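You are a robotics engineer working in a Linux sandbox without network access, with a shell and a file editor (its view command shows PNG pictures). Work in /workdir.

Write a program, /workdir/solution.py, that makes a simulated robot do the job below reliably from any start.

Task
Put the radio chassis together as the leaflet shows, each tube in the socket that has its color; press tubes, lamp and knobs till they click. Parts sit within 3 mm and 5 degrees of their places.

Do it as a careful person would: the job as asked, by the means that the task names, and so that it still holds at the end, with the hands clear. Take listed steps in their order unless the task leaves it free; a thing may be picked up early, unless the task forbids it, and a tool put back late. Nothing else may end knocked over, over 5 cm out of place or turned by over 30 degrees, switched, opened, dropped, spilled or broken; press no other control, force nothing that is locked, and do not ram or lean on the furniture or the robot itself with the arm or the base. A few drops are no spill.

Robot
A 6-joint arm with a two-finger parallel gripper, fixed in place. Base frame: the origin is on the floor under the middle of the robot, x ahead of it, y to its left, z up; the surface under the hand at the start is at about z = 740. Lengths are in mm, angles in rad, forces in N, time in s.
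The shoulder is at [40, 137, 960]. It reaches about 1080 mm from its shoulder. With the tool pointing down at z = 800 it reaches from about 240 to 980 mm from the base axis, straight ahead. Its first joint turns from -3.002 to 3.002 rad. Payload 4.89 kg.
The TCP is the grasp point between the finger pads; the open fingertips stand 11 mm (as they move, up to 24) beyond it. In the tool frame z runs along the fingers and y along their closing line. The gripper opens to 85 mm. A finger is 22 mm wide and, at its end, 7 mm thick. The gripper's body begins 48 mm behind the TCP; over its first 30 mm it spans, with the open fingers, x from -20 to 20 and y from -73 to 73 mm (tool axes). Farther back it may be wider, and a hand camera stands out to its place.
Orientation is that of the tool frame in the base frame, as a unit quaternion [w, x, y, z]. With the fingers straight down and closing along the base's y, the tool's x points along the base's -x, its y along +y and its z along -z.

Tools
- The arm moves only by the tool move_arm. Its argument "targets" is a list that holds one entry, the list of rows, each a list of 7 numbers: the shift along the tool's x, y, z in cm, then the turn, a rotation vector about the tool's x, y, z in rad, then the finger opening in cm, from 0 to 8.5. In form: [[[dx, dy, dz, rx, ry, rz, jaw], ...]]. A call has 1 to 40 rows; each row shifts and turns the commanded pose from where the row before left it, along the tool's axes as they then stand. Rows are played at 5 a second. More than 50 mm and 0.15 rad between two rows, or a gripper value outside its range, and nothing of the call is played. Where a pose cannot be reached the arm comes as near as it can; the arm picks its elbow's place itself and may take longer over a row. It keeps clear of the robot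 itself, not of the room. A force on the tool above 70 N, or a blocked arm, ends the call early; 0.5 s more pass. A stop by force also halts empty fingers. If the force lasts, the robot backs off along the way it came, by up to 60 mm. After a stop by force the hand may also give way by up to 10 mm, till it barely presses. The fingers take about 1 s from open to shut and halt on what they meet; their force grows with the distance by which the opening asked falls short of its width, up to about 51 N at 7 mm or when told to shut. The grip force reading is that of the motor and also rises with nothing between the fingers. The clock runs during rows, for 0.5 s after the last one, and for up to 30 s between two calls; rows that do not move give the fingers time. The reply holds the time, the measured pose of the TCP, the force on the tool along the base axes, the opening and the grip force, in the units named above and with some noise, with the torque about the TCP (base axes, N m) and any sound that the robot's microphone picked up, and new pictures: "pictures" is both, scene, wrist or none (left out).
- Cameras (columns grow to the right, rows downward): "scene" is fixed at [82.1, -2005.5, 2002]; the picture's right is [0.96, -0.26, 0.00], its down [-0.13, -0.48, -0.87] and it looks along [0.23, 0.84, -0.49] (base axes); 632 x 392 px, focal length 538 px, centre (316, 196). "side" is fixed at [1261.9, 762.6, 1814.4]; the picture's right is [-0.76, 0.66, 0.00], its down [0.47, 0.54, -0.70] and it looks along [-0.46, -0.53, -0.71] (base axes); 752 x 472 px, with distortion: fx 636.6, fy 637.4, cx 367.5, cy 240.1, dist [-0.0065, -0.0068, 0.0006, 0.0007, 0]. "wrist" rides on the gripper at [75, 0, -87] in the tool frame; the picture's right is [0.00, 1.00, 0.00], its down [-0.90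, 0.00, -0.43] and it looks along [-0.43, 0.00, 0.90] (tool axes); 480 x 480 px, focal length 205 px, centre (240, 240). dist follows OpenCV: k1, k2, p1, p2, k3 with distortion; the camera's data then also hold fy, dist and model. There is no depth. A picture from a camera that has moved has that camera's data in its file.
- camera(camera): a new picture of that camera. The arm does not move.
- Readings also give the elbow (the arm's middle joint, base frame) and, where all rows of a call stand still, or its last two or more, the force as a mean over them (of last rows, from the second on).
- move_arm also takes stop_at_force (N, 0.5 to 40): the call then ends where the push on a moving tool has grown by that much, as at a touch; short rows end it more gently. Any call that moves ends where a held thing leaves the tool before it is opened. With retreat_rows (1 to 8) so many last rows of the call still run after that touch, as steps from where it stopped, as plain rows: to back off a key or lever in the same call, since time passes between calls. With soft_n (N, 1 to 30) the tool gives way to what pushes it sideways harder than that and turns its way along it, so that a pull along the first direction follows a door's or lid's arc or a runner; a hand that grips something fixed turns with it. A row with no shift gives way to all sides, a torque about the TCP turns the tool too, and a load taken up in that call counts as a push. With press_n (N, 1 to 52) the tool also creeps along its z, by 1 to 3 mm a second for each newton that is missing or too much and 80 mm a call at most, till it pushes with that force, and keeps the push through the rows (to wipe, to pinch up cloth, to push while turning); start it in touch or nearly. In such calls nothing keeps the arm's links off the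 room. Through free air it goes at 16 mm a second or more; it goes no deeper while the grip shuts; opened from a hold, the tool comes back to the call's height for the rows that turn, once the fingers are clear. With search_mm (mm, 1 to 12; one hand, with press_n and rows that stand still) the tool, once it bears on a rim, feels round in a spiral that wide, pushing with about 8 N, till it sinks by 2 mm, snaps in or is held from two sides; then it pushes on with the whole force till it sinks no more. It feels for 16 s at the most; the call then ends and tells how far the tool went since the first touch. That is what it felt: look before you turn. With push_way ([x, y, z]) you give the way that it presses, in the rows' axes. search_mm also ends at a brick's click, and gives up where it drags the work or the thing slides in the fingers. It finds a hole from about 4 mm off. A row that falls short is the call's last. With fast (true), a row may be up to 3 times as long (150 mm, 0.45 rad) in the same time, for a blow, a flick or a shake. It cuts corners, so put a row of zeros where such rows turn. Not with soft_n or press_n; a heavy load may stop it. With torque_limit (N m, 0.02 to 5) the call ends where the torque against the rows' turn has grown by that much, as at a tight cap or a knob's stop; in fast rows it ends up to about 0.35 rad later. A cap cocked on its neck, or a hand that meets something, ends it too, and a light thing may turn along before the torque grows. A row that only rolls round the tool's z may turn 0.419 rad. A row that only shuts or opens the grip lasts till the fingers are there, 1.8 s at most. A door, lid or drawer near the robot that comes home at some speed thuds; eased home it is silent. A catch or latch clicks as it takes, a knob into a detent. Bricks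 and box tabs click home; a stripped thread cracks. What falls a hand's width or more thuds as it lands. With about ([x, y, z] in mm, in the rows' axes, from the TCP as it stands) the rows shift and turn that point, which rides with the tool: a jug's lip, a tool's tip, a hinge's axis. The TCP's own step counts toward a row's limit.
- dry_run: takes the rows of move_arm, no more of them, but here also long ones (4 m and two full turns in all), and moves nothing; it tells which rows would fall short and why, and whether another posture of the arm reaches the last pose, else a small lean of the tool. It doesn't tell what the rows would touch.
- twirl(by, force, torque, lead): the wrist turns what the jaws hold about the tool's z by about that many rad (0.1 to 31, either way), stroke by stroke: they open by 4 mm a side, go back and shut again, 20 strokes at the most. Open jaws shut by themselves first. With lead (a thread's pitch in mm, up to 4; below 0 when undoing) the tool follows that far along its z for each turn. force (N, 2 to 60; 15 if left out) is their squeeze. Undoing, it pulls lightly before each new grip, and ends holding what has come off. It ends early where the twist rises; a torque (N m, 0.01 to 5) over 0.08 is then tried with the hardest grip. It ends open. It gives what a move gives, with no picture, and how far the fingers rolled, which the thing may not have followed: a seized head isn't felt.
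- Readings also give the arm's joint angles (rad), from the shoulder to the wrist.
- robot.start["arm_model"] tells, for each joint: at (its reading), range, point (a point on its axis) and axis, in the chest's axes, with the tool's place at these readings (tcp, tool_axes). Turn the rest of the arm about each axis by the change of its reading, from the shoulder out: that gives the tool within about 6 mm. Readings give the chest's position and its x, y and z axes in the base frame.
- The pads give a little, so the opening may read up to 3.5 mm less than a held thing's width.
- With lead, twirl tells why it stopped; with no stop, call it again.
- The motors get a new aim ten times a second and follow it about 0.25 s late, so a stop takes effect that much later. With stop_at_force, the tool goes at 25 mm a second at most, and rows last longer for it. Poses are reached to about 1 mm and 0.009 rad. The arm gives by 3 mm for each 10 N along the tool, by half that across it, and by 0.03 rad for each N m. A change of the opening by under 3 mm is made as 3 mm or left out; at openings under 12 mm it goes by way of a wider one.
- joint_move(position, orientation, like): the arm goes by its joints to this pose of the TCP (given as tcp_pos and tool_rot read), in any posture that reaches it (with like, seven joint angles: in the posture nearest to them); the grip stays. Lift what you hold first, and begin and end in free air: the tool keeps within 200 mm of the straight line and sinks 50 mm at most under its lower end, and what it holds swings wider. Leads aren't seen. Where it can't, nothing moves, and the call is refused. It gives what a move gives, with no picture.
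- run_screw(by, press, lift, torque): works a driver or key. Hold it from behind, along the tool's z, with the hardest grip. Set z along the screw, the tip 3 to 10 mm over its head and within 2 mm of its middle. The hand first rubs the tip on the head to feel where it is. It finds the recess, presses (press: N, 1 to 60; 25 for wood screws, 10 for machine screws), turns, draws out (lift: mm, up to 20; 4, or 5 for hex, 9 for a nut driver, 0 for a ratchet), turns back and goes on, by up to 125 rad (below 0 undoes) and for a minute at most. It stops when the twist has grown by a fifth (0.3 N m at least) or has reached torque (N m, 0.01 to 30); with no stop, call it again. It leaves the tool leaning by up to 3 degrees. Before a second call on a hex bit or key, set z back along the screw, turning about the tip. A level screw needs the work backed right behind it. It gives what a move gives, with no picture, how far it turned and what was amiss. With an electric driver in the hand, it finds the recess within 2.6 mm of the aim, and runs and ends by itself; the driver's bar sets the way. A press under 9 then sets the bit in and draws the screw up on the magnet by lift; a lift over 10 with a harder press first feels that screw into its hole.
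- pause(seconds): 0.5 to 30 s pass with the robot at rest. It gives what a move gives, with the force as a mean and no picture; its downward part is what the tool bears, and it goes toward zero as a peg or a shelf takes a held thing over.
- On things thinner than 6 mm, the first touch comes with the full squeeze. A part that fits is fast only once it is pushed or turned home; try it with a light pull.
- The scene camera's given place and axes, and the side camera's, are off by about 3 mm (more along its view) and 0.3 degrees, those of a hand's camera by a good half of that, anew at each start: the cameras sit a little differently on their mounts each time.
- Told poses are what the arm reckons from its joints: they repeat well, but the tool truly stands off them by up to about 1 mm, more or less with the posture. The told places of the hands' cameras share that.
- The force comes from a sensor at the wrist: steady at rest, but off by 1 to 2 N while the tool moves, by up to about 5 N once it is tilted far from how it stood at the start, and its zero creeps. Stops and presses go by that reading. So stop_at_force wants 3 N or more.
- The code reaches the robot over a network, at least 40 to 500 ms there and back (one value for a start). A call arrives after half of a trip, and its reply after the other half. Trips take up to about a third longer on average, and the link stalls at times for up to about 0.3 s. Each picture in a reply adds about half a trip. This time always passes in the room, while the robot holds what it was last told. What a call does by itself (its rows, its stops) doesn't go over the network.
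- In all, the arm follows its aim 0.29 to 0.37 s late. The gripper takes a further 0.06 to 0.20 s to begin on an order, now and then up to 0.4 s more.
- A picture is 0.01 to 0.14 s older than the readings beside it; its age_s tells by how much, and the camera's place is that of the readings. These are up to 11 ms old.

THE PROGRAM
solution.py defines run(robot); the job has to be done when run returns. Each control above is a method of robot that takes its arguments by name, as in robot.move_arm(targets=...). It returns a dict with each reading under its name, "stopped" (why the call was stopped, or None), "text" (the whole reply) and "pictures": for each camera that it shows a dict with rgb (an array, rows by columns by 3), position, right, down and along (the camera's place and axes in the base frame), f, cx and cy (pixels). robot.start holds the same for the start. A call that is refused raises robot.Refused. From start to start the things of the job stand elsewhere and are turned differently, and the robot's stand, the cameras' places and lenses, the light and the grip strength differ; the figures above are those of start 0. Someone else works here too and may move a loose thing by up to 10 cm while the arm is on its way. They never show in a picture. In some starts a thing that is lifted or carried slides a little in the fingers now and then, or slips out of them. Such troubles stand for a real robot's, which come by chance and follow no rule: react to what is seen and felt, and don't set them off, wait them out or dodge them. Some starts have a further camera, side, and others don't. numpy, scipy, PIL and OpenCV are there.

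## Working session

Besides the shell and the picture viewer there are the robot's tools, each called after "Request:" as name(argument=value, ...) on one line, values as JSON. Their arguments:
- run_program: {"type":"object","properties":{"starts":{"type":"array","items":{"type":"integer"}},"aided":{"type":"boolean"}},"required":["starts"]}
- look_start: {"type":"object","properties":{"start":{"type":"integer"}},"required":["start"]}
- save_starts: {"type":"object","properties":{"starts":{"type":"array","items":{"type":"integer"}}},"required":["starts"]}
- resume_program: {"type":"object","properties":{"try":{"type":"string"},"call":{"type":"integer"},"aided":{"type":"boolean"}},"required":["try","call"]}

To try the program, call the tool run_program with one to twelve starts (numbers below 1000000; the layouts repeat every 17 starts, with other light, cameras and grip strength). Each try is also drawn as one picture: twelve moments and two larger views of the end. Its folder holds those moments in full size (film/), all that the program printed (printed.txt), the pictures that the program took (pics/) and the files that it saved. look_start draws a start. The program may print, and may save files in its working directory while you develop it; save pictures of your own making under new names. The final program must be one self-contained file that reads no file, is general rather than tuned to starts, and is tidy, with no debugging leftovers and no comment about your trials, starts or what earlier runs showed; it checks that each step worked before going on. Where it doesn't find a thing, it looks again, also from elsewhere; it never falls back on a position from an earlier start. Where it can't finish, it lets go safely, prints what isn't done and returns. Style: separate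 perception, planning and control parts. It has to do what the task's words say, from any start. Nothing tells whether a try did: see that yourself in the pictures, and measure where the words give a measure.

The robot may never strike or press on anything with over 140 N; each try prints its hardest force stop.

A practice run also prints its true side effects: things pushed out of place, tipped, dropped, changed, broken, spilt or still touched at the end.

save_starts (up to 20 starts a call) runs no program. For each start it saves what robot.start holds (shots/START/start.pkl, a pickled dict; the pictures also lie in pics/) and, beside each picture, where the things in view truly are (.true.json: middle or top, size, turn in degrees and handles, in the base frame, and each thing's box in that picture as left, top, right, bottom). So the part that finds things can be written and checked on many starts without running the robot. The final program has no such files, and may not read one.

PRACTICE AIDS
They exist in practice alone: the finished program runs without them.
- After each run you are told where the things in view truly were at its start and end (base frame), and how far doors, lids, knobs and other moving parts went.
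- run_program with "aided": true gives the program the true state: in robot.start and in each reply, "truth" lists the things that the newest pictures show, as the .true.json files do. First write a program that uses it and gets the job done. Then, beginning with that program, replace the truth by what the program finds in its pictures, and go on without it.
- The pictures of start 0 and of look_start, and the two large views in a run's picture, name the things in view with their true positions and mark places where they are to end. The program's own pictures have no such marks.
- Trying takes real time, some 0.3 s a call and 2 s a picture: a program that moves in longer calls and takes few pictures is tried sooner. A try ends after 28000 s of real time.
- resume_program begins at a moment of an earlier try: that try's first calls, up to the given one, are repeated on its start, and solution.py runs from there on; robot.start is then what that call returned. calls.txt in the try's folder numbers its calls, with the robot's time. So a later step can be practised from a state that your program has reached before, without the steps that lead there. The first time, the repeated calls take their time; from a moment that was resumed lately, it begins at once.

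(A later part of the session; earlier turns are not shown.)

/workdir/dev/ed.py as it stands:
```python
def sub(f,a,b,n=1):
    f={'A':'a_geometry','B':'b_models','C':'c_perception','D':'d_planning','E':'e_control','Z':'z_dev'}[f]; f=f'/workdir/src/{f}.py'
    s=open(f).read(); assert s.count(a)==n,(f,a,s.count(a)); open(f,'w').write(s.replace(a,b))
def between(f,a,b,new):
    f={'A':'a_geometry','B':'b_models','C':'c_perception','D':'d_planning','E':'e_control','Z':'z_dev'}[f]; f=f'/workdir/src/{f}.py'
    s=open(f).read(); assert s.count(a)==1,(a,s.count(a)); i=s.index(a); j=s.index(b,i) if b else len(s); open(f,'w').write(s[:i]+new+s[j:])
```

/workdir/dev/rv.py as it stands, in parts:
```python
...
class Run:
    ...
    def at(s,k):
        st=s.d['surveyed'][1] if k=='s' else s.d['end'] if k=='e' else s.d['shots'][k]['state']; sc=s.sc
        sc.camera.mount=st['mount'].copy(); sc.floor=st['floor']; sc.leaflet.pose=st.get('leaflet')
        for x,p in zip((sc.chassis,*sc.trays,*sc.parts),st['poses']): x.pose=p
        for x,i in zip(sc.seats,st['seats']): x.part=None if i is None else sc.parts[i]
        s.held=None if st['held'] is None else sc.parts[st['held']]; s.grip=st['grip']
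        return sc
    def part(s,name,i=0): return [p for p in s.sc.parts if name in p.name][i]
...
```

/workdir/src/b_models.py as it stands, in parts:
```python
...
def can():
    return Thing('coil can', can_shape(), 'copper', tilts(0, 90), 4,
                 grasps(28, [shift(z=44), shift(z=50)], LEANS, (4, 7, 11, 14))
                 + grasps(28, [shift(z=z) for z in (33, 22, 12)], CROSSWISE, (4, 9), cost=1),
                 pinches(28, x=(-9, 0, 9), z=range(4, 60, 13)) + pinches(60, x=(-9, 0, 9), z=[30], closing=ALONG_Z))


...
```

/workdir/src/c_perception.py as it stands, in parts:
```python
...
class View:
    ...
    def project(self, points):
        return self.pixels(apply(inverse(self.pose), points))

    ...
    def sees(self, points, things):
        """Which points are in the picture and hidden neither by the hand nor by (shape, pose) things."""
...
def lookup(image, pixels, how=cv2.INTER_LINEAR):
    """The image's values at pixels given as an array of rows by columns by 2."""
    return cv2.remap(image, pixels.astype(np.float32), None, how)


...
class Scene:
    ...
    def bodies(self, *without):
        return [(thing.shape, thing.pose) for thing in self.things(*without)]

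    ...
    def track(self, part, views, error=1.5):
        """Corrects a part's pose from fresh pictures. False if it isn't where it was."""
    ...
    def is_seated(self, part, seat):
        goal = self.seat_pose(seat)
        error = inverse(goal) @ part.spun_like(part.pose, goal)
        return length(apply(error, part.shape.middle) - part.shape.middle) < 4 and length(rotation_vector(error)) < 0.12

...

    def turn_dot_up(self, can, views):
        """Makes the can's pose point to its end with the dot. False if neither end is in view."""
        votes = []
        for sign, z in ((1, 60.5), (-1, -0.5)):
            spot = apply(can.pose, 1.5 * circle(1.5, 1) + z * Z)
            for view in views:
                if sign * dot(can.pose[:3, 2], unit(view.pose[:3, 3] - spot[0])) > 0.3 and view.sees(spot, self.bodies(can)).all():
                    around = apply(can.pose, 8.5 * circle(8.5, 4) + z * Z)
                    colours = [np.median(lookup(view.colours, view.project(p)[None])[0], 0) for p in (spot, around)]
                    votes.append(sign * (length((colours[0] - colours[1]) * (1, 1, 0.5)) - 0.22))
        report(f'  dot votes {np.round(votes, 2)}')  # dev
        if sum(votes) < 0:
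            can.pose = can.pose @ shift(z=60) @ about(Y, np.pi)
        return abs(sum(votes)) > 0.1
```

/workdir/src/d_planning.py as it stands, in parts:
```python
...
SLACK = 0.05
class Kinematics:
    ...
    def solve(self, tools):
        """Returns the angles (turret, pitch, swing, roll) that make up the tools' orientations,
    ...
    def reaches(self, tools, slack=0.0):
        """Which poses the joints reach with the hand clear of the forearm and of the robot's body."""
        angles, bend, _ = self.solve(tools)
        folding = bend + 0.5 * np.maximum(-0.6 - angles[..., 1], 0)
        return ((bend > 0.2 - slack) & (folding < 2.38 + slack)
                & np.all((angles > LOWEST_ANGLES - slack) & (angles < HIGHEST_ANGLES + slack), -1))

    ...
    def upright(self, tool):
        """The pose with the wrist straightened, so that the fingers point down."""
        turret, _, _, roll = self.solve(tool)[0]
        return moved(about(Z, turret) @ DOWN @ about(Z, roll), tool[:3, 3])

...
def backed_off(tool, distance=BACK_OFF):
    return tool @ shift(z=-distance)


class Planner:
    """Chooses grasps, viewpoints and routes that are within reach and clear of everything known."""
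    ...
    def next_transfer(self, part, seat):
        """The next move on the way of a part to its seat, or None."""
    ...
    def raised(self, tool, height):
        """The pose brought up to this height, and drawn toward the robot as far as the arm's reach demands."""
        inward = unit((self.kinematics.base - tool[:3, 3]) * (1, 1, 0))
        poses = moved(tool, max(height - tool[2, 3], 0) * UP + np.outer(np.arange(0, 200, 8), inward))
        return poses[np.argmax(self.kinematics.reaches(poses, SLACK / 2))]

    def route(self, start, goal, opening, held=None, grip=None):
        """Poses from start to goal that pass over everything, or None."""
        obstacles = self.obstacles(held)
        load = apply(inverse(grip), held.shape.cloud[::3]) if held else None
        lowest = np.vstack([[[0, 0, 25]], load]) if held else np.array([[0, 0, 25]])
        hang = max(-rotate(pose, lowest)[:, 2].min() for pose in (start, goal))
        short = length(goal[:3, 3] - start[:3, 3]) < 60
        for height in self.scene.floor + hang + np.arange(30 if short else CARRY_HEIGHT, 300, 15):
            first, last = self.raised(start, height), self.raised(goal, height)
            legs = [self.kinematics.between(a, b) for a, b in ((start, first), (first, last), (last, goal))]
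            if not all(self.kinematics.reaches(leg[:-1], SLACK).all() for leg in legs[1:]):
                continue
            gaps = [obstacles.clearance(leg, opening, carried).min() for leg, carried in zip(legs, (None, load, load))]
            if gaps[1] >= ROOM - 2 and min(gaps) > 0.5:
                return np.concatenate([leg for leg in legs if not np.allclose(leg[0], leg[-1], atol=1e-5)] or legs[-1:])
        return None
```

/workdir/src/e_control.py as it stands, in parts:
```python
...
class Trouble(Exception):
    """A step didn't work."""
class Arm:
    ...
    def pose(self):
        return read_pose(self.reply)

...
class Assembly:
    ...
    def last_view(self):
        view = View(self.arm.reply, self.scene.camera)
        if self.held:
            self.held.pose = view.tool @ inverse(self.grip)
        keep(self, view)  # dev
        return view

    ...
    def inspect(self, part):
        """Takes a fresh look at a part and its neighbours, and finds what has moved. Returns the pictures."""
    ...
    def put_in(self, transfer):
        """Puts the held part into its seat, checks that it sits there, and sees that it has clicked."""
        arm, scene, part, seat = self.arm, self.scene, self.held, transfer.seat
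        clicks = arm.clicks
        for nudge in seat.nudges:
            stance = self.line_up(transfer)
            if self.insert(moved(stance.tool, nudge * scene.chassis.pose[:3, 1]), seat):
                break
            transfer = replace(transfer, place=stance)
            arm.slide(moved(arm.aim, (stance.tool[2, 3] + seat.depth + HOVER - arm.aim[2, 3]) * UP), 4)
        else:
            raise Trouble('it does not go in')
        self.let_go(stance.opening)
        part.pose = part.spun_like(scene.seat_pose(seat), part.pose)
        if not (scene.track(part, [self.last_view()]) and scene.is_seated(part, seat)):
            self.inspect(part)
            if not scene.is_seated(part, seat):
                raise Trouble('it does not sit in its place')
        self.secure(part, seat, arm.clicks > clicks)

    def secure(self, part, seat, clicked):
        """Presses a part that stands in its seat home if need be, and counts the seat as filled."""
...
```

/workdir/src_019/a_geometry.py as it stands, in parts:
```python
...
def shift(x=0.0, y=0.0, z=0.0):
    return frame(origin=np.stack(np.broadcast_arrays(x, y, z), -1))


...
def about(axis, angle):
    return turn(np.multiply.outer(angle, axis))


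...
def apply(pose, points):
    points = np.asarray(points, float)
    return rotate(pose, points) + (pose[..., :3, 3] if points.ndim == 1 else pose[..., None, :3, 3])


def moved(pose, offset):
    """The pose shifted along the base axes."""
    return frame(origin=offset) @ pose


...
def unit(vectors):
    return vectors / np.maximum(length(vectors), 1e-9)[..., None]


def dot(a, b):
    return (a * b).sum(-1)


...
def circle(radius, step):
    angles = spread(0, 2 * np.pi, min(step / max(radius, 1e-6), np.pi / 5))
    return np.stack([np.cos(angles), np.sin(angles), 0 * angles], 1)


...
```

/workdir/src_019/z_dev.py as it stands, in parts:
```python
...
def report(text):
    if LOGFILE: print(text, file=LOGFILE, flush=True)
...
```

View /workdir/v.png

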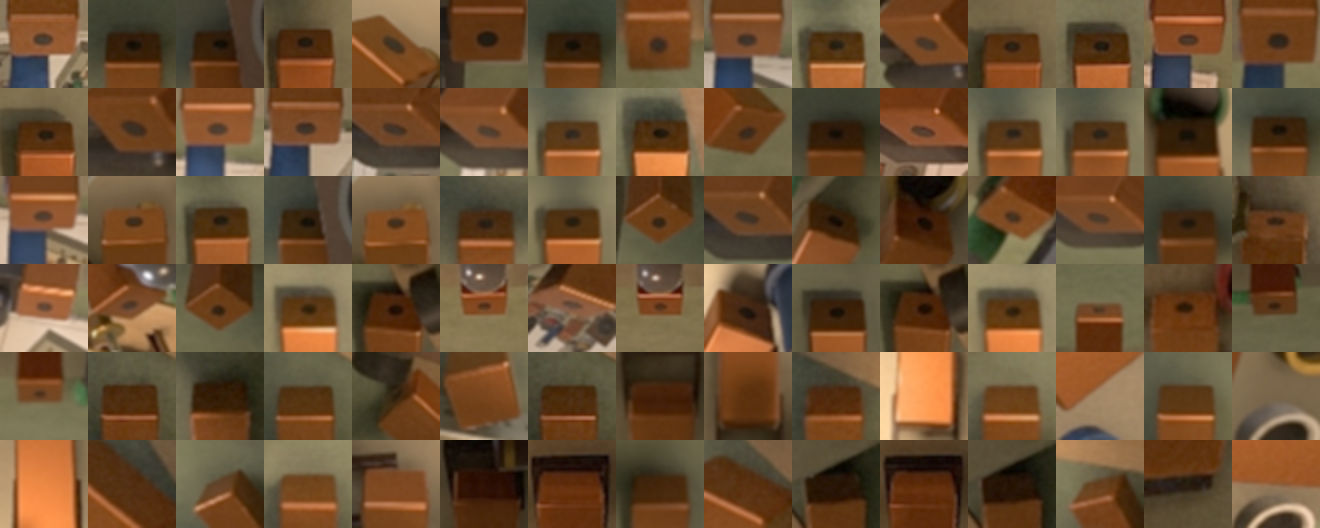

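```bash
cd /workdir/dev; python - <<'EOF'
from ed import *
between('C','    def turn_dot_up(self, can, views):',None,'''    def turn_dot_up(self, can, views):
        """Makes the can's pose point to its end with the dark dot. False if the pictures don't tell."""
        vote = 0.0
        for (sign, z), view in product(((1, 60.5), (-1, -0.5)), views):
            spot, around = (apply(can.pose, radius * circle(radius, 1) + z * Z) for radius in (1.5, 8.5))
            if sign * dot(can.pose[:3, 2], unit(view.pose[:3, 3] - spot[0])) > 0.35 and view.sees(spot, self.bodies(can)).all():
                inner, outer = (np.median(lookup(view.colours, view.project(points)[None])[0], 0) for points in (spot, around))
                vote += sign * ((outer - inner) @ (1, -0.3, 0.6) - 0.22)
        report(f'  dot vote {vote:.2f}')  # dev
        if vote < -0.1:
            can.pose = can.pose @ shift(z=60) @ about(Y, np.pi)
        return abs(vote) > 0.1
''')
between('E','        if not (scene.track(part, [self.last_view()]) and scene.is_seated(part, seat)):','        self.secure(part, seat, arm.clicks > clicks)','''        views = [self.last_view()]
        if not (scene.track(part, views) and scene.is_seated(part, seat)):
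            views = self.inspect(part)
        if part.name == 'coil can':
            scene.turn_dot_up(part, views)
        if not scene.is_seated(part, seat):
            raise Trouble('it does not sit in its place')
''')
sub('D','''    def route(self, start, goal, opening, held=None, grip=None):
        """Poses from start to goal that pass over everything, or None."""
''','''    def route(self, start, goal, opening, held=None, grip=None):
        """Poses from start to goal, if need be by way of a pose nearer to the robot; or None."""
        direct = self.arch(start, goal, opening, held, grip)
        if direct is not None or not self.kinematics.reaches(goal, SLACK):
            return direct
        halfway = moved(self.kinematics.upright(goal), (start - goal)[:3, 3] / 2)
        via = self.raised(halfway, self.scene.floor + 260)
        legs = [self.arch(a, b, opening, held, grip) for a, b in ((start, via), (via, goal))]
        return None if any(leg is None for leg in legs) else np.concatenate(legs)

    def arch(self, start, goal, opening, held, grip):
        """Poses that rise from start, pass over everything and come down to goal; or None."""
''')
EOF
cat > t60.py <<'EOF'
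from t44 import *
r=Run('019_start417'); sc=r.at(112); p=r.part('can',0); pl=Planner(sc,r.start); seat=[s for s in sc.seats if s.name==p.name and s.part is None][0]
t=pl.next_transfer(p,seat); a=r.view(111).tool; b=backed_off(t.pick.tool); K=pl.kinematics
print(K.solve(a)[:2],K.solve(b)[:2]); print(pl.arch(a,b,44.5,None,None) is None); R=pl.route(a,b,44.5); print(None if R is None else (len(R),R[::4,:3,3]))
EOF
python t60.py
```

```text
(array([-0.04, -0.  , -0.4 ,  1.56]), np.float64(0.4319181472579317)) (array([-0.42,  0.32,  0.67,  1.08]), np.float64(0.3558375326128122))
True
None
```

```bash
cd /workdir && ls && wc -l src/* && cat build.py && cat dev/t60.py
```

```text
build.py
dev
m0.png
m1.png
m2.png
pics
runs
shots
solution.py
src
src_014
src_015
src_019
start0
summ.py
v.png
v2.png
   287 src/a_geometry.py
   325 src/b_models.py
   651 src/c_perception.py
   367 src/d_planning.py
   455 src/e_control.py
    61 src/z_dev.py
  2146 total
"""build.py [final | drops[prob] | name,name,...]: joins src/ into solution.py"""
import glob,sys
final=sys.argv[1:]==['final']
parts=[open(f).read().strip('\n') for f in sorted(glob.glob('/workdir/src/[a-z]_*.py')) if not(final and 'z_dev' in f)]
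text='\n\n\n'.join(parts)+'\n'
if final: text=''.join(l for l in text.splitlines(True) if not l.rstrip().endswith('# dev'))
elif sys.argv[1:] and sys.argv[1].startswith('drops'): text+=f'DROPS = {sys.argv[1][5:] or 1}\n'
elif sys.argv[1:]: text+=f'ONLY = {sys.argv[1].split(",")!r}\n'
compile(text,'solution.py','exec'); open('/workdir/solution.py','w').write(text); print(len(text.splitlines()),'lines')
from t44 import *
r=Run('019_start417'); sc=r.at(112); p=r.part('can',0); pl=Planner(sc,r.start); seat=[s for s in sc.seats if s.name==p.name and s.part is None][0]
t=pl.next_transfer(p,seat); a=r.view(111).tool; b=backed_off(t.pick.tool); K=pl.kinematics
print(K.solve(a)[:2],K.solve(b)[:2]); print(pl.arch(a,b,44.5,None,None) is None); R=pl.route(a,b,44.5); print(None if R is None else (len(R),R[::4,:3,3]))
```

```bash
cd /workdir && cat src/a_geometry.py src/b_models.py
```

```text
"""Puts the radio chassis together as its leaflet shows.

The file has five sections: geometry, the models of the kit and the hand, perception, planning and
control. Poses are 4 x 4 matrices in the base frame; lengths are in mm and angles in rad.
"""
from contextlib import suppress
from dataclasses import dataclass, field, replace
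from functools import lru_cache
from itertools import cycle, product

import cv2
import numpy as np
from scipy import ndimage
from scipy.spatial import cKDTree
from scipy.spatial.transform import Rotation

# ======================================================================================
# Geometry
# ======================================================================================

UP = np.array([0.0, 0.0, 1.0])
X, Y, Z = np.eye(3)


def frame(rotation=np.eye(3), origin=(0.0, 0.0, 0.0)):
    """Poses from rotations and origins; leading axes are broadcast."""
    rotation, origin = np.asarray(rotation, float), np.asarray(origin, float)
    pose = np.zeros(np.broadcast_shapes(rotation.shape[:-2], origin.shape[:-1]) + (4, 4))
    pose[..., :3, :3], pose[..., :3, 3], pose[..., 3, 3] = rotation, origin, 1.0
    return pose


def shift(x=0.0, y=0.0, z=0.0):
    return frame(origin=np.stack(np.broadcast_arrays(x, y, z), -1))


def turn(vector):
    """Poses that turn by these rotation vectors."""
    vector = np.asarray(vector, float)
    return frame(Rotation.from_rotvec(vector.reshape(-1, 3)).as_matrix().reshape(vector.shape + (3,)))


def about(axis, angle):
    return turn(np.multiply.outer(angle, axis))


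def rotation_vector(pose):
    rotation = pose[..., :3, :3]
    return Rotation.from_matrix(rotation.reshape(-1, 3, 3)).as_rotvec().reshape(rotation.shape[:-1])


def inverse(pose):
    back = np.swapaxes(pose[..., :3, :3], -1, -2)
    return frame(back, -(back @ pose[..., :3, 3:])[..., 0])


def rotate(pose, vectors):
    return vectors @ np.swapaxes(pose[..., :3, :3], -1, -2)


def apply(pose, points):
    points = np.asarray(points, float)
    return rotate(pose, points) + (pose[..., :3, 3] if points.ndim == 1 else pose[..., None, :3, 3])


def moved(pose, offset):
    """The pose shifted along the base axes."""
    return frame(origin=offset) @ pose


def turned(pose, vector, pivot):
    """The pose turned by a rotation vector about a point, both in the base frame."""
    return frame(origin=pivot) @ turn(vector) @ frame(origin=-np.asarray(pivot)) @ pose


def length(vectors):
    return np.linalg.norm(vectors, axis=-1)


def unit(vectors):
    return vectors / np.maximum(length(vectors), 1e-9)[..., None]


def dot(a, b):
    return (a * b).sum(-1)


def angle_between(a, b):
    return np.arctan2(length(np.cross(a, b)), dot(a, b))


def spread(low, high, step):
    """The middles of equal pieces of an interval, about a step long."""
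    count = max(1, round((high - low) / step))
    return low + (np.arange(count) + 0.5) * (high - low) / count


def circle(radius, step):
    angles = spread(0, 2 * np.pi, min(step / max(radius, 1e-6), np.pi / 5))
    return np.stack([np.cos(angles), np.sin(angles), 0 * angles], 1)


def slab(start, step, low, high):
    """The range of t within 0..1 for which start + t * step lies between low and high on all axes."""
    step = np.where(np.abs(step) < 1e-9, 1e-9, step)
    first, second = (low - start) / step, (high - start) / step
    return (np.maximum(np.minimum(first, second).max(-1), 0.0),
            np.minimum(np.maximum(first, second).min(-1), 1.0))


class Box:
    """A box along the axes of its frame; `cavity` is a box that is cut out of it."""

    def __init__(self, low, high, colour, cavity=None, at=np.eye(4)):
        self.low, self.high = np.minimum(low, high).astype(float), np.maximum(low, high).astype(float)
        self.colour, self.cavity, self.at, self.back = colour, cavity, at, inverse(at)

    def holds(self, points, margin=0.0):
        return np.all((points > self.low - margin) & (points < self.high + margin), -1)

    def blocks(self, start, step, skin):
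        enter, leave = slab(start, step, self.low + skin, self.high - skin)
        hit = enter < leave
        if self.cavity:
            hit &= ~(self.cavity.holds(start + enter[:, None] * step, skin)
                     & self.cavity.holds(start + leave[:, None] * step, skin))
        return hit

    def hollowed(self, sample, step, sign):
        """Samples of this box less its cavity, together with those of the cavity's walls."""
        points, vectors = sample(self, step)
        if not self.cavity:
            return points, vectors
        walls = Box(np.maximum(self.low, self.cavity.low), np.minimum(self.high, self.cavity.high), None)
        inner, inner_vectors = sample(walls, step)
        keep, inner_keep = ~self.cavity.holds(points, -0.01), ~self.cavity.holds(inner, -0.01)
        return (np.vstack([points[keep], inner[inner_keep]]),
                np.vstack([vectors[keep], sign * inner_vectors[inner_keep]]))

    def lattice(self, step, fixed):
        """Points spread over the box, with the coordinates in `fixed` set to the values given."""
        ranges = [[fixed[k]] if k in fixed else spread(self.low[k], self.high[k], step) for k in range(3)]
        return np.stack(np.meshgrid(*ranges), -1).reshape(-1, 3)

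    def plain_faces(self, step):
        faces = [(self.lattice(step, {k: side[k]}), sign * np.eye(3)[k])
                 for k in range(3) for sign, side in ((-1, self.low), (1, self.high))]
        return np.vstack([p for p, _ in faces]), np.vstack([0 * p + n for p, n in faces])

    def plain_edges(self, step):
        steps = np.clip((self.high - self.low) / 3, 1.5, step)
        lines = [(self.lattice(steps[k], {(k + 1) % 3: a[(k + 1) % 3], (k + 2) % 3: b[(k + 2) % 3]}), np.eye(3)[k])
                 for k in range(3) for a, b in product((self.low, self.high), repeat=2)]
        return np.vstack([p for p, _ in lines]), np.vstack([0 * p + t for p, t in lines])

    def faces(self, step):
        return self.hollowed(Box.plain_faces, step, -1)

    def edges(self, step):
        return self.hollowed(Box.plain_edges, step, 1)

    def sections(self, step):
        return np.zeros((0, 8))

    def creases(self, step):
        return np.zeros((0, 4, 3))


class Cone:
    """A cone stump round the z axis of its frame.

    `rims` tells which of its ends show as edges; `next_slope` is that of a cone that carries on
    smoothly from its upper end.
    """

    def __init__(self, heights, radii, colour, bore=0.0, at=np.eye(4), rims=(True, True), next_slope=None):
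        self.heights, self.radii = np.array(heights, float), np.array(radii, float) * np.ones(2)
        self.colour, self.bore, self.at, self.back, self.rims = colour, bore, at, inverse(at), rims
        self.next_slope = next_slope
        self.slope = (self.radii[1] - self.radii[0]) / (self.heights[1] - self.heights[0])

    def radius(self, z):
        return self.radii[0] + self.slope * (z - self.heights[0])

    def blocks(self, start, step, skin):
        enter, leave = slab(start[:, 2:], step[:, 2:], self.heights[0] + skin / 4, self.heights[1] - skin / 4)
        radius, growth = self.radius(start[:, 2]) - skin, self.slope * step[:, 2]
        start, step = start[:, :2], step[:, :2]
        curvature = np.maximum(dot(step, step) - growth ** 2, 1e-9)
        nearest = np.clip((radius * growth - dot(start, step)) / curvature, enter, leave)
        t = np.stack([enter, nearest, leave])
        distance = length(start + t[..., None] * step)
        hit = (enter < leave) & np.any(distance < radius + t * growth, 0)
        return hit & (distance.max(0) > self.bore + skin) if self.bore else hit

    def faces(self, step):
        rings = [(z, self.radius(z), 1, -self.slope) for z in spread(*self.heights, step / np.hypot(1, self.slope))]
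        rings += [(z, self.bore, -1, 0) for z in spread(*self.heights, step) if self.bore]
        rings += [(z, r, 0, sign) for z, outer, sign in zip(self.heights, self.radii, (-1, 1))
                  for r in spread(self.bore, outer, step)]
        return (np.vstack([r * circle(r, step) + z * Z for z, r, _, _ in rings]),
                unit(np.vstack([out * circle(r, step) + up * Z for _, r, out, up in rings])))

    def edges(self, step):
        rings = [(z, r) for z, outer, shown in zip(self.heights, self.radii, self.rims) if shown
                 for r in (outer, self.bore) if r]
        none = [np.zeros((0, 3))]
        return (np.vstack(none + [r * circle(r, step) + z * Z for z, r in rings]),
                np.vstack(none + [np.cross(Z, circle(r, step)) for _, r in rings]))

    def sections(self, step):
        """Cuts across the axis as rows of middle, axis, radius and slope; they give the outline."""
        heights = spread(*self.heights, step) if np.ptp(self.heights) > 2.2 else []
        rows = [[*apply(self.at, z * Z), *self.at[:3, 2], self.radius(z), self.slope] for z in heights]
        return np.reshape(rows, (-1, 8))

    def creases(self, step):
        """Points, tangents and both normals along a smooth upper end, which shows only as an outline."""
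        if self.rims[1] or self.next_slope is None:
            return np.zeros((0, 4, 3))
        out = circle(self.radii[1], step)
        vectors = [rotate(self.at, v) for v in (np.cross(Z, out), out - self.slope * Z, out - self.next_slope * Z)]
        return np.stack([apply(self.at, self.radii[1] * out + self.heights[1] * Z), *vectors], 1)


def lathe(*profile):
    """Cones from a start (z, r) and further points (z, r, colour, whether an edge shows there)."""
    pairs = list(zip(profile, profile[1:]))
    slopes = [(b[1] - a[1]) / (b[0] - a[0]) for a, b in pairs[1:]] + [-1e6]
    return [Cone((a[0], b[0]), (a[1], b[1]), b[2], rims=(a is profile[0], b[3]), next_slope=slope)
            for (a, b), slope in zip(pairs, slopes)]


class Shape:
    """Solids that form one body, with points sampled on its faces and on its edges.

    `rounding` is the radius of the edges, for a body that is a plain box.
    """

    def __init__(self, solids, step=4.0, rounding=0.0):
        self.solids, self.rounding = solids, rounding
        points, normals, colours = self.sample(lambda solid: solid.faces(step))
        free = ~self.blocks(points + 0.1 * normals, 0.01 * normals, 0.0)
        self.points, self.normals, self.colours = points[free], normals[free], colours[free]
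        points, tangents, _ = self.sample(lambda solid: solid.edges(step))
        free = ~self.blocks(points, 0.01 * tangents, 0.3)
        self.edge_points, self.edge_tangents = points[free], tangents[free]
        self.sections = np.vstack([solid.sections(step) for solid in solids])
        self.creases = np.vstack([solid.creases(step) for solid in solids])
        self.cloud = np.vstack([self.points, self.edge_points])
        self.middle = (self.cloud.min(0) + self.cloud.max(0)) / 2
        self.radius = length(self.cloud - self.middle).max()

    def sample(self, method):
        samples = [(solid, *method(solid)) for solid in self.solids]
        return (np.vstack([apply(s.at, p) for s, p, _ in samples]),
                np.vstack([rotate(s.at, v) for s, _, v in samples]),
                np.concatenate([np.full(len(p), s.colour) for s, p, _ in samples]))

    def blocks(self, start, step, skin=0.2):
        """Which of the segments from start to start + step pass deeper than `skin` through the body."""
        hit = np.zeros(len(start), bool)
        for solid in self.solids:
            hit |= solid.blocks(apply(solid.back, start), rotate(solid.back, step), skin)
        return hit

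    def rounded_edges(self, eye):
        """The edge points, with those on the outline moved to where the rounding is grazed."""
        diagonal = unit(np.sign(self.edge_points - self.middle) * (1 - np.abs(self.edge_tangents)))
        grazed = unit(np.cross(self.edge_tangents, eye - self.edge_points))
        lean = dot(grazed, diagonal)[:, None]
        return self.edge_points + self.rounding * (np.abs(lean) > 0.7) * (np.sign(lean) * grazed - diagonal)

    def outline(self, eye):
        """Points and tangents of the edges and of the outline seen from `eye` (own frame)."""
        middle, axis, radius, slope = np.split(self.sections, [3, 6, 7], 1)
        along = dot(eye - middle, axis)[:, None]
        across = eye - middle - along * axis
        cosine = (radius + slope * along) / np.maximum(length(across), 1e-6)[:, None]
        seen = np.abs(cosine[:, 0]) < 1
        sine = np.sqrt(np.maximum(1 - cosine ** 2, 0))
        sides = [cosine * unit(across) + sign * sine * np.cross(axis, unit(across)) for sign in (-1, 1)]
        creases = self.creases[dot(self.creases[:, 2:], eye - self.creases[:, :1]).prod(1) < 0]
        return (np.vstack([self.rounded_edges(eye), creases[:, 0]] + [(middle + radius * side)[seen] for side in sides]),
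                np.vstack([self.edge_tangents, creases[:, 1]] + [unit(axis + slope * side)[seen] for side in sides]))


# ======================================================================================
# Models of the kit and of the hand
# ======================================================================================
# A part's frame has z up and x to the back as the part sits on the chassis, and its origin in the
# middle of its foot. The chassis has x to its back, y to its left and its origin on the table.

DECK, DIAL_BLOCK = 40.0, 18.0
SOCKETS = {'green': (4, -120), 'red': (4, 0), 'gold': (4, 120), 'black': (62, -16), 'white': (62, 120)}
CAPACITOR_RING, LAMP_RING = (62, 52), (-56, -10)
CAN_FRAMES = (4, -60), (4, 60)
SHAFTS = (-63, -114), (-63, -52), (-63, 26)
SPEAKER_SLOTS = (-72.2, 100.05)
LEAFLET_SLOPE = np.pi / 3

# log(red / green), log(blue / green) and log(brightness) of the materials, less those of the table.
# SHADE is added to these on a face that gets only reflected light.
GREY, SHADE = np.array([0.11, 0.19]), np.array([0.02, -0.17, -0.55])
COLOURS = {
    'wood': (0.33, -0.15, 0.0), 'dark wood': (0.38, -0.13, -0.25), 'steel': (0.14, 0.01, -0.1),
    'aluminium': (0.11, 0.16, 0.3), 'rim': (0.11, 0.14, 0.3), 'mirror': (0.08, 0.17, 0.05), 'brass': (0.33, -0.55, -0.4),
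    'copper': (0.68, -0.6, -0.6), 'iron': (0.13, 0.15, -1.15), 'bakelite': (0.42, -0.06, -1.05),
    'getter': (0.09, 0.2, -0.45), 'red': (1.08, -0.1, -0.7), 'green': (-0.45, -0.27, -0.65),
    'gold': (0.34, -0.66, -0.3), 'white': (0.11, 0.19, 0.35), 'black': (0.13, 0.15, -1.05),
    'blue': (-0.23, 0.69, -0.9), 'amber': (0.54, -0.72, -0.1), 'gasket': (0.15, 0.15, -0.05),
    'paper': (0.15, 0.21, -0.95), 'board': (0.37, -0.04, -0.3), 'ivory': (0.16, 0.0, 0.5),
    'scale': (0.42, -0.55, 0.05), 'hole': (0.2, 0.0, -0.8)}


def slots(x, y, z, height, colour):
    """The two upright channels that hold the speaker's panel."""
    return [Box((-6.3, s * 35.75, 0), (6.3, s * 44.95, height), colour, at=shift(x, y, z),
                cavity=Box((-3.4, 0, -5), (3.4, s * 41.8, height + 5), None)) for s in (-1, 1)]


def chassis_shape():
    def ring(place, radius, bore, height, colour):
        return Cone((0, height), radius, colour, bore, shift(*place, DECK))

    solids = [Box((-88.8, -147.4, 0), (88.8, 151, DECK), 'steel'),
              Box((40.3, -137, DECK), (83.5, -72, DECK + 38.6), 'iron'),
              Box((47, -124, DECK + 38.6), (77, -85, DECK + 50), 'iron'),
              ring(CAPACITOR_RING, 14.5, 10.85, 11, 'blue'), ring(LAMP_RING, 8, 4.9, 7, 'brass')]
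    solids += [ring(place, 17.5, 13.75, 10.2, colour) for colour, place in SOCKETS.items()]
    solids += [Box((-17.7, -17.7, 0), (17.7, 17.7, 8), 'bakelite', at=shift(*place, DECK),
                   cavity=Box((-14.87, -14.87, -5), (14.87, 14.87, 15), None)) for place in CAN_FRAMES]
    for place in SHAFTS:
        at = shift(*place, DECK)
        solids += [Cone((0, 31.2), 4.8, 'brass', at=at, rims=(True, False)), Cone((31.2, 33), 11, 'brass', at=at),
                   Cone((33, 49.2), 3, 'steel', at=at, rims=(True, False)),
                   Cone((49.2, 51), (3, 1.5), 'steel', at=at, rims=(False, False))]
    return Shape(solids + slots(*SPEAKER_SLOTS, DECK, 31.4, 'steel'))


def tube_tray_shape():
    solids = [Box((-100.5, -110, 0), (100.5, 110, 6), 'wood'), Box((-80, -14, 6), (-52, 14, 12.8), 'dark wood')]
    solids += [Box((x - 22, -100, 6), (x + 22, 100, 14), 'dark wood') for x in (9, 79)]
    return Shape(solids + [Cone((13, 14.1), 14.4, 'dark wood', at=shift(x, y), rims=(False, True))
                           for x, y in product((9, 79), (-78, 0, 78))], 2.5)


def parts_tray_shape():
    return Shape([Box((-105, -115, 0), (105, 115, 6), 'wood')] + slots(62.5, 58, 6, 28, 'dark wood'), 2.5)


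def leaflet_shape():
    """The lower part of the board that the leaflet is printed on."""
    return Shape([Box((3, -210.7, 0), (125, 210.7, 1.5), 'white', at=about(Y, -LEAFLET_SLOPE))], 8)


def tube_shape(colour, height, radius, belly, neck):
    rise = height - neck[0]
    return Shape(lathe((0, 11.7), (3.3, 12.5, 'bakelite', True), (7.2, 12.5, 'brass', True),
                       (21.2, 12.4, 'bakelite', True), (belly[0], radius, colour, False),
                       (belly[1], radius, colour, False), (*neck, colour, True),
                       *[(neck[0] + rise * np.sin(a), 12.2 * np.cos(a), 'getter', False) for a in (0.45, 0.9, 1.3)]))


def capacitor_shape():
    return Shape(lathe((0, 9.5), (1, 10.4, 'aluminium', False), (11.6, 10.4, 'aluminium', True), (61, 10.4, 'blue', True),
                       (63.5, 10.4, 'aluminium', False), (65.5, 9.2, 'aluminium', True)), 3)


def lamp_shape():
    return Shape(lathe((0, 4.1), (10.8, 4.6, 'brass', True), (15.6, 6.8, 'amber', False),
                       (25, 6.8, 'amber', False), (29.5, 4.7, 'amber', True)), 2)


def shield_shape():
    return Shape([Cone((0, 1), 20.55, 'rim', 18.05, rims=(True, False)),
                  Cone((1, 57), 20.55, 'mirror', 18.05, rims=(False, False)),
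                  Cone((57, 58), 20.55, 'rim', 18.05, rims=(False, True))])


def knob_shape(radius, cap):
    return Shape(lathe((0, radius), (15.2, radius, 'bakelite', False), (17, radius - 1.7, 'bakelite', False))
                 + [Cone((15.5, 17.6), cap, 'brass', rims=(False, True))], 3)


def can_shape():
    return Shape([Box((-13.3, -13.3, 0.6), (13.3, 13.3, 59.2), 'copper'),
                  Cone((58.5, 60.4), 3.8, 'hole', rims=(False, True))], 3.5, 2.2)


def speaker_shape():
    at, face = shift(z=37) @ about(Y, np.pi / 2), (True, False)
    return Shape([Box((-2.4, -40.75, 0), (2.4, 40.75, 84), 'board'), Cone((-2.6, -1), 33, 'gasket', 29, at, face),
                  Cone((-2.6, -1), 29, 'paper', 7.3, at, (False, False)), Cone((-2.6, -1), 7.3, 'gasket', 0, at, face),
                  Cone((2.4, 16.7), (31, 13.6), 'steel', at=at), Cone((16.7, 28.3), 12.2, 'iron', at=at)])


def dial_shape():
    return Shape([Box((-25, -88, 0), (25, 88, 5), 'ivory'), Box((7, -83, 4), (21, 83, 5.2), 'scale')]
                 + [Cone((4, 5.2), 3.6, 'hole', at=shift(-5, y), rims=(False, True)) for y in (-70, -8, 70)])


def finger_reach(opening):
    """How far the fingertips stand beyond the TCP."""
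    return np.sqrt(57.15 ** 2 - (opening / 2 - 4.9) ** 2) - 32.6


@lru_cache(None)
def hand_boxes(opening):
    """The gripper as boxes in the tool frame."""
    tip, inner = finger_reach(opening), opening / 2
    finger = [(11, inner, inner + 8, tip - 37.5, tip), (9, inner + 5, inner + 14, tip - 37.5, tip - 13),
              (19.5, inner + 1, inner + 15, tip - 66, tip - 38), (14, inner + 8, inner + 25, tip - 50, tip - 35),
              (14, inner + 8, inner + 32, -95, tip - 44)]
    boxes = [Box((-x, s * y0, z0), (x, s * y1, z1), None) for x, y0, y1, z0, z1 in finger for s in (-1, 1)]
    return boxes + [Box((-20, -max(inner + 8, 40), -100), (20, max(inner + 8, 40), -48), None),
                    Box((-38, -42, -145), (38, 42, -84), None)]


ATTACHMENTS = [Box((38, -17, -122), (100, 17, -78), None), Box((-59, -24, -119), (-38, 24, -79), None)]
DOWN = frame(np.diag([-1.0, 1.0, -1.0]))
FULL_OPENING = 85


@dataclass(eq=False)
class Grasp:
    """A pose of the tool in a part's frame, the width that the fingers meet, and its drawbacks as a cost."""
    tool: np.ndarray
    width: float
    cost: float


def grasps(width, spots, leans, depths, offsets=(0,), cost=0.0):
    """Grasps that close along the y axes of `spots`, lean about them, and reach `depths` beyond them."""
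    return [Grasp(spot @ about(Y, np.radians(lean)) @ DOWN @ shift(offset, 0, depth - finger_reach(width)), width,
                  cost + 0.1 * rank + (lean / (45 if lean > 0 else 38)) ** 2 + 0.5 * (1 - depth / max(depths)) + 0.06 * abs(offset))
            for (rank, spot), lean, depth, offset in product(enumerate(spots), leans, depths, offsets)]


def makeshift_grasps(thing):
    """Grasps from all round the thing's pinches, as far as the hand stays clear of the thing itself."""
    found = []
    for (width, spot), lean, depth, offset in product(thing.pinches, np.arange(24) * np.pi / 12, (2.5, 6), (0, 7, -7)):
        tool = spot @ about(Y, lean) @ shift(offset, 0, depth - finger_reach(width))
        points = apply(inverse(tool), thing.shape.points)
        if not any(box.holds(points).any() for box in hand_boxes(round(width) + (2 if width > 7 else 4))):
            found.append(Grasp(tool, width, 0.04 * length(spot[:3, 3] - thing.shape.middle) + 4 / depth + 0.15 * abs(offset)))
    return found


@dataclass(eq=False)
class Thing:
    """Something on the table.

    `colour` is the material that marks it out, `rests` are the ways in which it can stand or lie,
    and `symmetry` tells in how many turns about its z axis it is the same (0 if it is round).
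    `grasps` are fit for mounting it. `pinches` are all the places where two pads can hold it, each
    a width and a pose whose y axis is the closing line. On a thin thing the fingers `sink` deeper than
    they are planned to, as they may brush what it lies on. `shunned` are poses of the tool that failed.
    """
    name: str
    shape: Shape
    colour: str
    rests: list
    symmetry: int = 1
    grasps: list = field(default_factory=list)
    pinches: list = field(default_factory=list)
    sink: float = 0.0
    shunned: list = field(default_factory=list)
    pose: np.ndarray = None
    lost_at: np.ndarray = None
    failures: int = 0

    @property
    def middle(self):
        return apply(self.pose, self.shape.middle)

    def lose(self):
        """Forgets the pose, but not the place where the thing was last."""
        if self.pose is not None:
            self.lost_at, self.pose = self.middle, None

    def spun_like(self, pose, model):
        """`pose`, turned about its own z axis as near to `model` as the thing's symmetry allows."""
        between = inverse(pose) @ model
        angle = np.arctan2(between[1, 0] - between[0, 1], between[0, 0] + between[1, 1])
        if self.symmetry:
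            angle = round(angle * self.symmetry / (2 * np.pi)) * 2 * np.pi / self.symmetry
        return pose @ about(Z, angle)


@dataclass(eq=False)
class Seat:
    """Where a part belongs: its foot in the chassis frame, and how far it slides in from above.

    `nudges` are the offsets along the chassis with which it is tried in turn. They are for a part
    that would swing in the fingers if the hand felt round for the hole.
    """
    name: str
    place: tuple
    depth: float
    clicks: bool = False
    nudges: tuple = (0, 0, 0)
    part: Thing = None
    failures: int = 0


def tilts(*degrees):
    return list(about(Y, np.radians(degrees)))


LEANS = (0, 15, -15, 30, -30, 45, -45, 60, -60, 75, -75, 90, -90, 105, -105, 120, 135, 150)
CROSSWISE = (60, 75, -75, 90, -90, 105, -105, 120)
BOTH_WAYS = np.eye(4), about(Z, np.pi)
ALONG_X, ALONG_Z = about(Z, np.pi / 2), about(X, np.pi / 2)


def pinches(width, x=(0,), y=(0,), z=(0,), closing=np.eye(4)):
    return [(width, shift(*place) @ closing) for place in product(x, y, z)]


def tube(colour, height, radius, belly, neck):
    return Thing(colour + ' tube', tube_shape(colour, height, radius, belly, neck), colour, tilts(0, 89), 0,
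                 grasps(2 * radius, [shift(z=np.mean(belly))], LEANS, (4, 7, 11, 16), (0, 4, -4))
                 + grasps(25, [shift(z=12)], CROSSWISE, (4, 8), cost=4),
                 pinches(2 * radius, z=belly) + pinches(25, z=(3, 10, 18)) + pinches(24, z=[neck[0] + 2])
                 + pinches(height, z=[height / 2] if height < 80 else [], closing=ALONG_Z))


def capacitor():
    return Thing('capacitor', capacitor_shape(), 'blue', tilts(0, 90), 0,
                 grasps(21, [shift(z=50)], LEANS, (4, 7, 11, 14), (0, 4, -4))
                 + grasps(21, [shift(z=33), shift(z=16)], CROSSWISE, (4, 7), cost=1),
                 pinches(21, z=range(3, 64, 12)) + pinches(65.5, x=(0, 6), z=[32.75], closing=ALONG_Z))


def can():
    return Thing('coil can', can_shape(), 'copper', tilts(0, 90), 4,
                 grasps(28, [shift(z=44), shift(z=50)], LEANS, (4, 7, 11, 14))
                 + grasps(28, [shift(z=z) for z in (33, 22, 12)], CROSSWISE, (4, 9), cost=1),
                 pinches(28, x=(-9, 0, 9), z=range(4, 60, 13)) + pinches(60, x=(-9, 0, 9), z=[30], closing=ALONG_Z))


def shield():
    return Thing('shield', shield_shape(), 'rim', tilts(0, 90, 12), 0,
                 grasps(40, [shift(z=47)], LEANS, (6, 12))
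                 + grasps(40, [shift(z=29), shift(z=12)], CROSSWISE, (6,), cost=1),
                 pinches(40, z=range(3, 58, 13)) + pinches(58, x=[18], z=[29], closing=ALONG_Z)
                 + pinches(6.3, y=[17.4], z=(5, 53)))


def lamp():
    return Thing('lamp', lamp_shape(), 'amber', tilts(0, 90), 0,
                 grasps(13.6, [shift(z=20)], LEANS, (2, 3.5, 5, 7), (0, 5, -5, 8, -8))
                 + grasps(30, [shift(z=15) @ ALONG_Z @ way for way in BOTH_WAYS], (0,), (3, 4.5), (0, 4, -4, 8, -8), cost=5),
                 pinches(13.6, z=(16, 24)) + pinches(9, z=(2, 6)) + pinches(30, x=(0, 2), z=[15], closing=ALONG_Z))


def knob(name, radius, cap):
    return Thing(name, knob_shape(radius, cap), 'bakelite', tilts(0, 90, 20, 180), 0,
                 grasps(2 * radius, [shift(z=9), shift(z=5)], LEANS, (2, 4, 6.5)),
                 pinches(2 * radius, z=(3, 8, 13)) + pinches(17.3, x=(0, radius - 5), z=[8.7], closing=ALONG_Z))


def dial_plate():
    spots = [shift(y=y, z=2.5) @ ALONG_X @ way for y in (0, 15, -15, 30, -30) for way in BOTH_WAYS]
    return Thing('dial plate', dial_shape(), 'ivory', tilts(0), 1, grasps(50, spots, (0, 15, -15), (-0.7, 1.8, 4.3)),
                 [(width, spot @ way) for way in (np.eye(4), about(X, np.pi)) for width, spot in
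                  pinches(50, y=range(-80, 81, 20), z=[3], closing=ALONG_X)
                  + pinches(5, x=(-17, 17), y=range(-80, 81, 40), z=[2.5], closing=ALONG_Z)], sink=2.7)


def speaker():
    corners = [shift(y=30 * side, z=75) @ about(X, -side * angle) @ ALONG_X @ way
               for angle, side, way in product((0.5, 0.8, 1.05, 1.3), (-1, 1), BOTH_WAYS)]
    magnet = shift(25.5, 0, 37)
    holds = (grasps(4.8, [shift(z=77) @ ALONG_X @ way for way in BOTH_WAYS], (0,), (6.5,))
             + grasps(4.8, corners, (0,), (6,), cost=3)
             + grasps(81.5, [shift(z=z) @ way for z in (56, 64, 48) for way in BOTH_WAYS],
                      (0, 30, -30, 50, -50, 60, -60, 70, -70, 80, -80, 105, -105), (6, 10), cost=1.5)
             + grasps(24.4, [magnet], (45, 60), (1,), cost=8)
             + grasps(24.4, [magnet @ BOTH_WAYS[1]], (-45, -60), (1,), cost=8))
    spots = (pinches(4.8, y=(-33, 0, 33), z=(7, 77), closing=ALONG_X) + pinches(81.5, z=(10, 42, 74))
             + pinches(31, x=[12.9], z=[37], closing=ALONG_X)
             + [(24.4, magnet @ about(X, angle)) for angle in np.arange(6) * np.pi / 6])
    on_side = list(about(Y, np.pi / 2) @ about(Z, np.radians([42, -42])))
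    return Thing('speaker', speaker_shape(), 'board', tilts(0, 44, 90, 127, -90) + on_side, 1, holds,
                 [(width, spot @ way) for way in (np.eye(4), about(X, np.pi)) for width, spot in spots])


def kit():
    """The loose parts, the easiest to tell first."""
    return [dial_plate(), speaker(), can(), can(), capacitor(),
            tube('red', 78, 14.5, (41.6, 56), (65.9, 11.6)), tube('green', 66.4, 13.2, (36, 43.5), (53.7, 12)),
            tube('gold', 78, 14.5, (41.6, 56), (65.9, 11.6)), tube('white', 86, 17.6, (44, 63), (74, 11.7)),
            tube('black', 90, 18.9, (46.5, 66.8), (78, 11.9)), lamp(), knob('large knob', 15.9, 8.15),
            knob('small knob', 12.4, 6.25), knob('small knob', 12.4, 6.25), shield(), shield()]


def leaflet_steps():
    """The leaflet's steps, each a list of the seats that it fills."""
    return [[Seat('capacitor', (*CAPACITOR_RING, DECK + 0.5), 10.5)]
            + [Seat('coil can', (*place, DECK), 8) for place in CAN_FRAMES],
            [Seat(colour + ' tube', (*place, DECK + 2), 8.2, True) for colour, place in SOCKETS.items()],
            [Seat('shield', (*SOCKETS[colour], DECK), 80) for colour in ('red', 'gold')],
            [Seat('lamp', (*LAMP_RING, DECK + 1), 6, True),
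             Seat('speaker', (*SPEAKER_SLOTS, DECK), 31.4, nudges=(0, 1.6, -1.6, 3.2, -3.2))],
            [Seat('dial plate', (-58, -44, DECK + 33), 18)],
            [Seat(name, (*place, DECK + 41.8), 9.3, True)
             for name, place in zip(('small knob', 'large knob', 'small knob'), SHAFTS)]]
```

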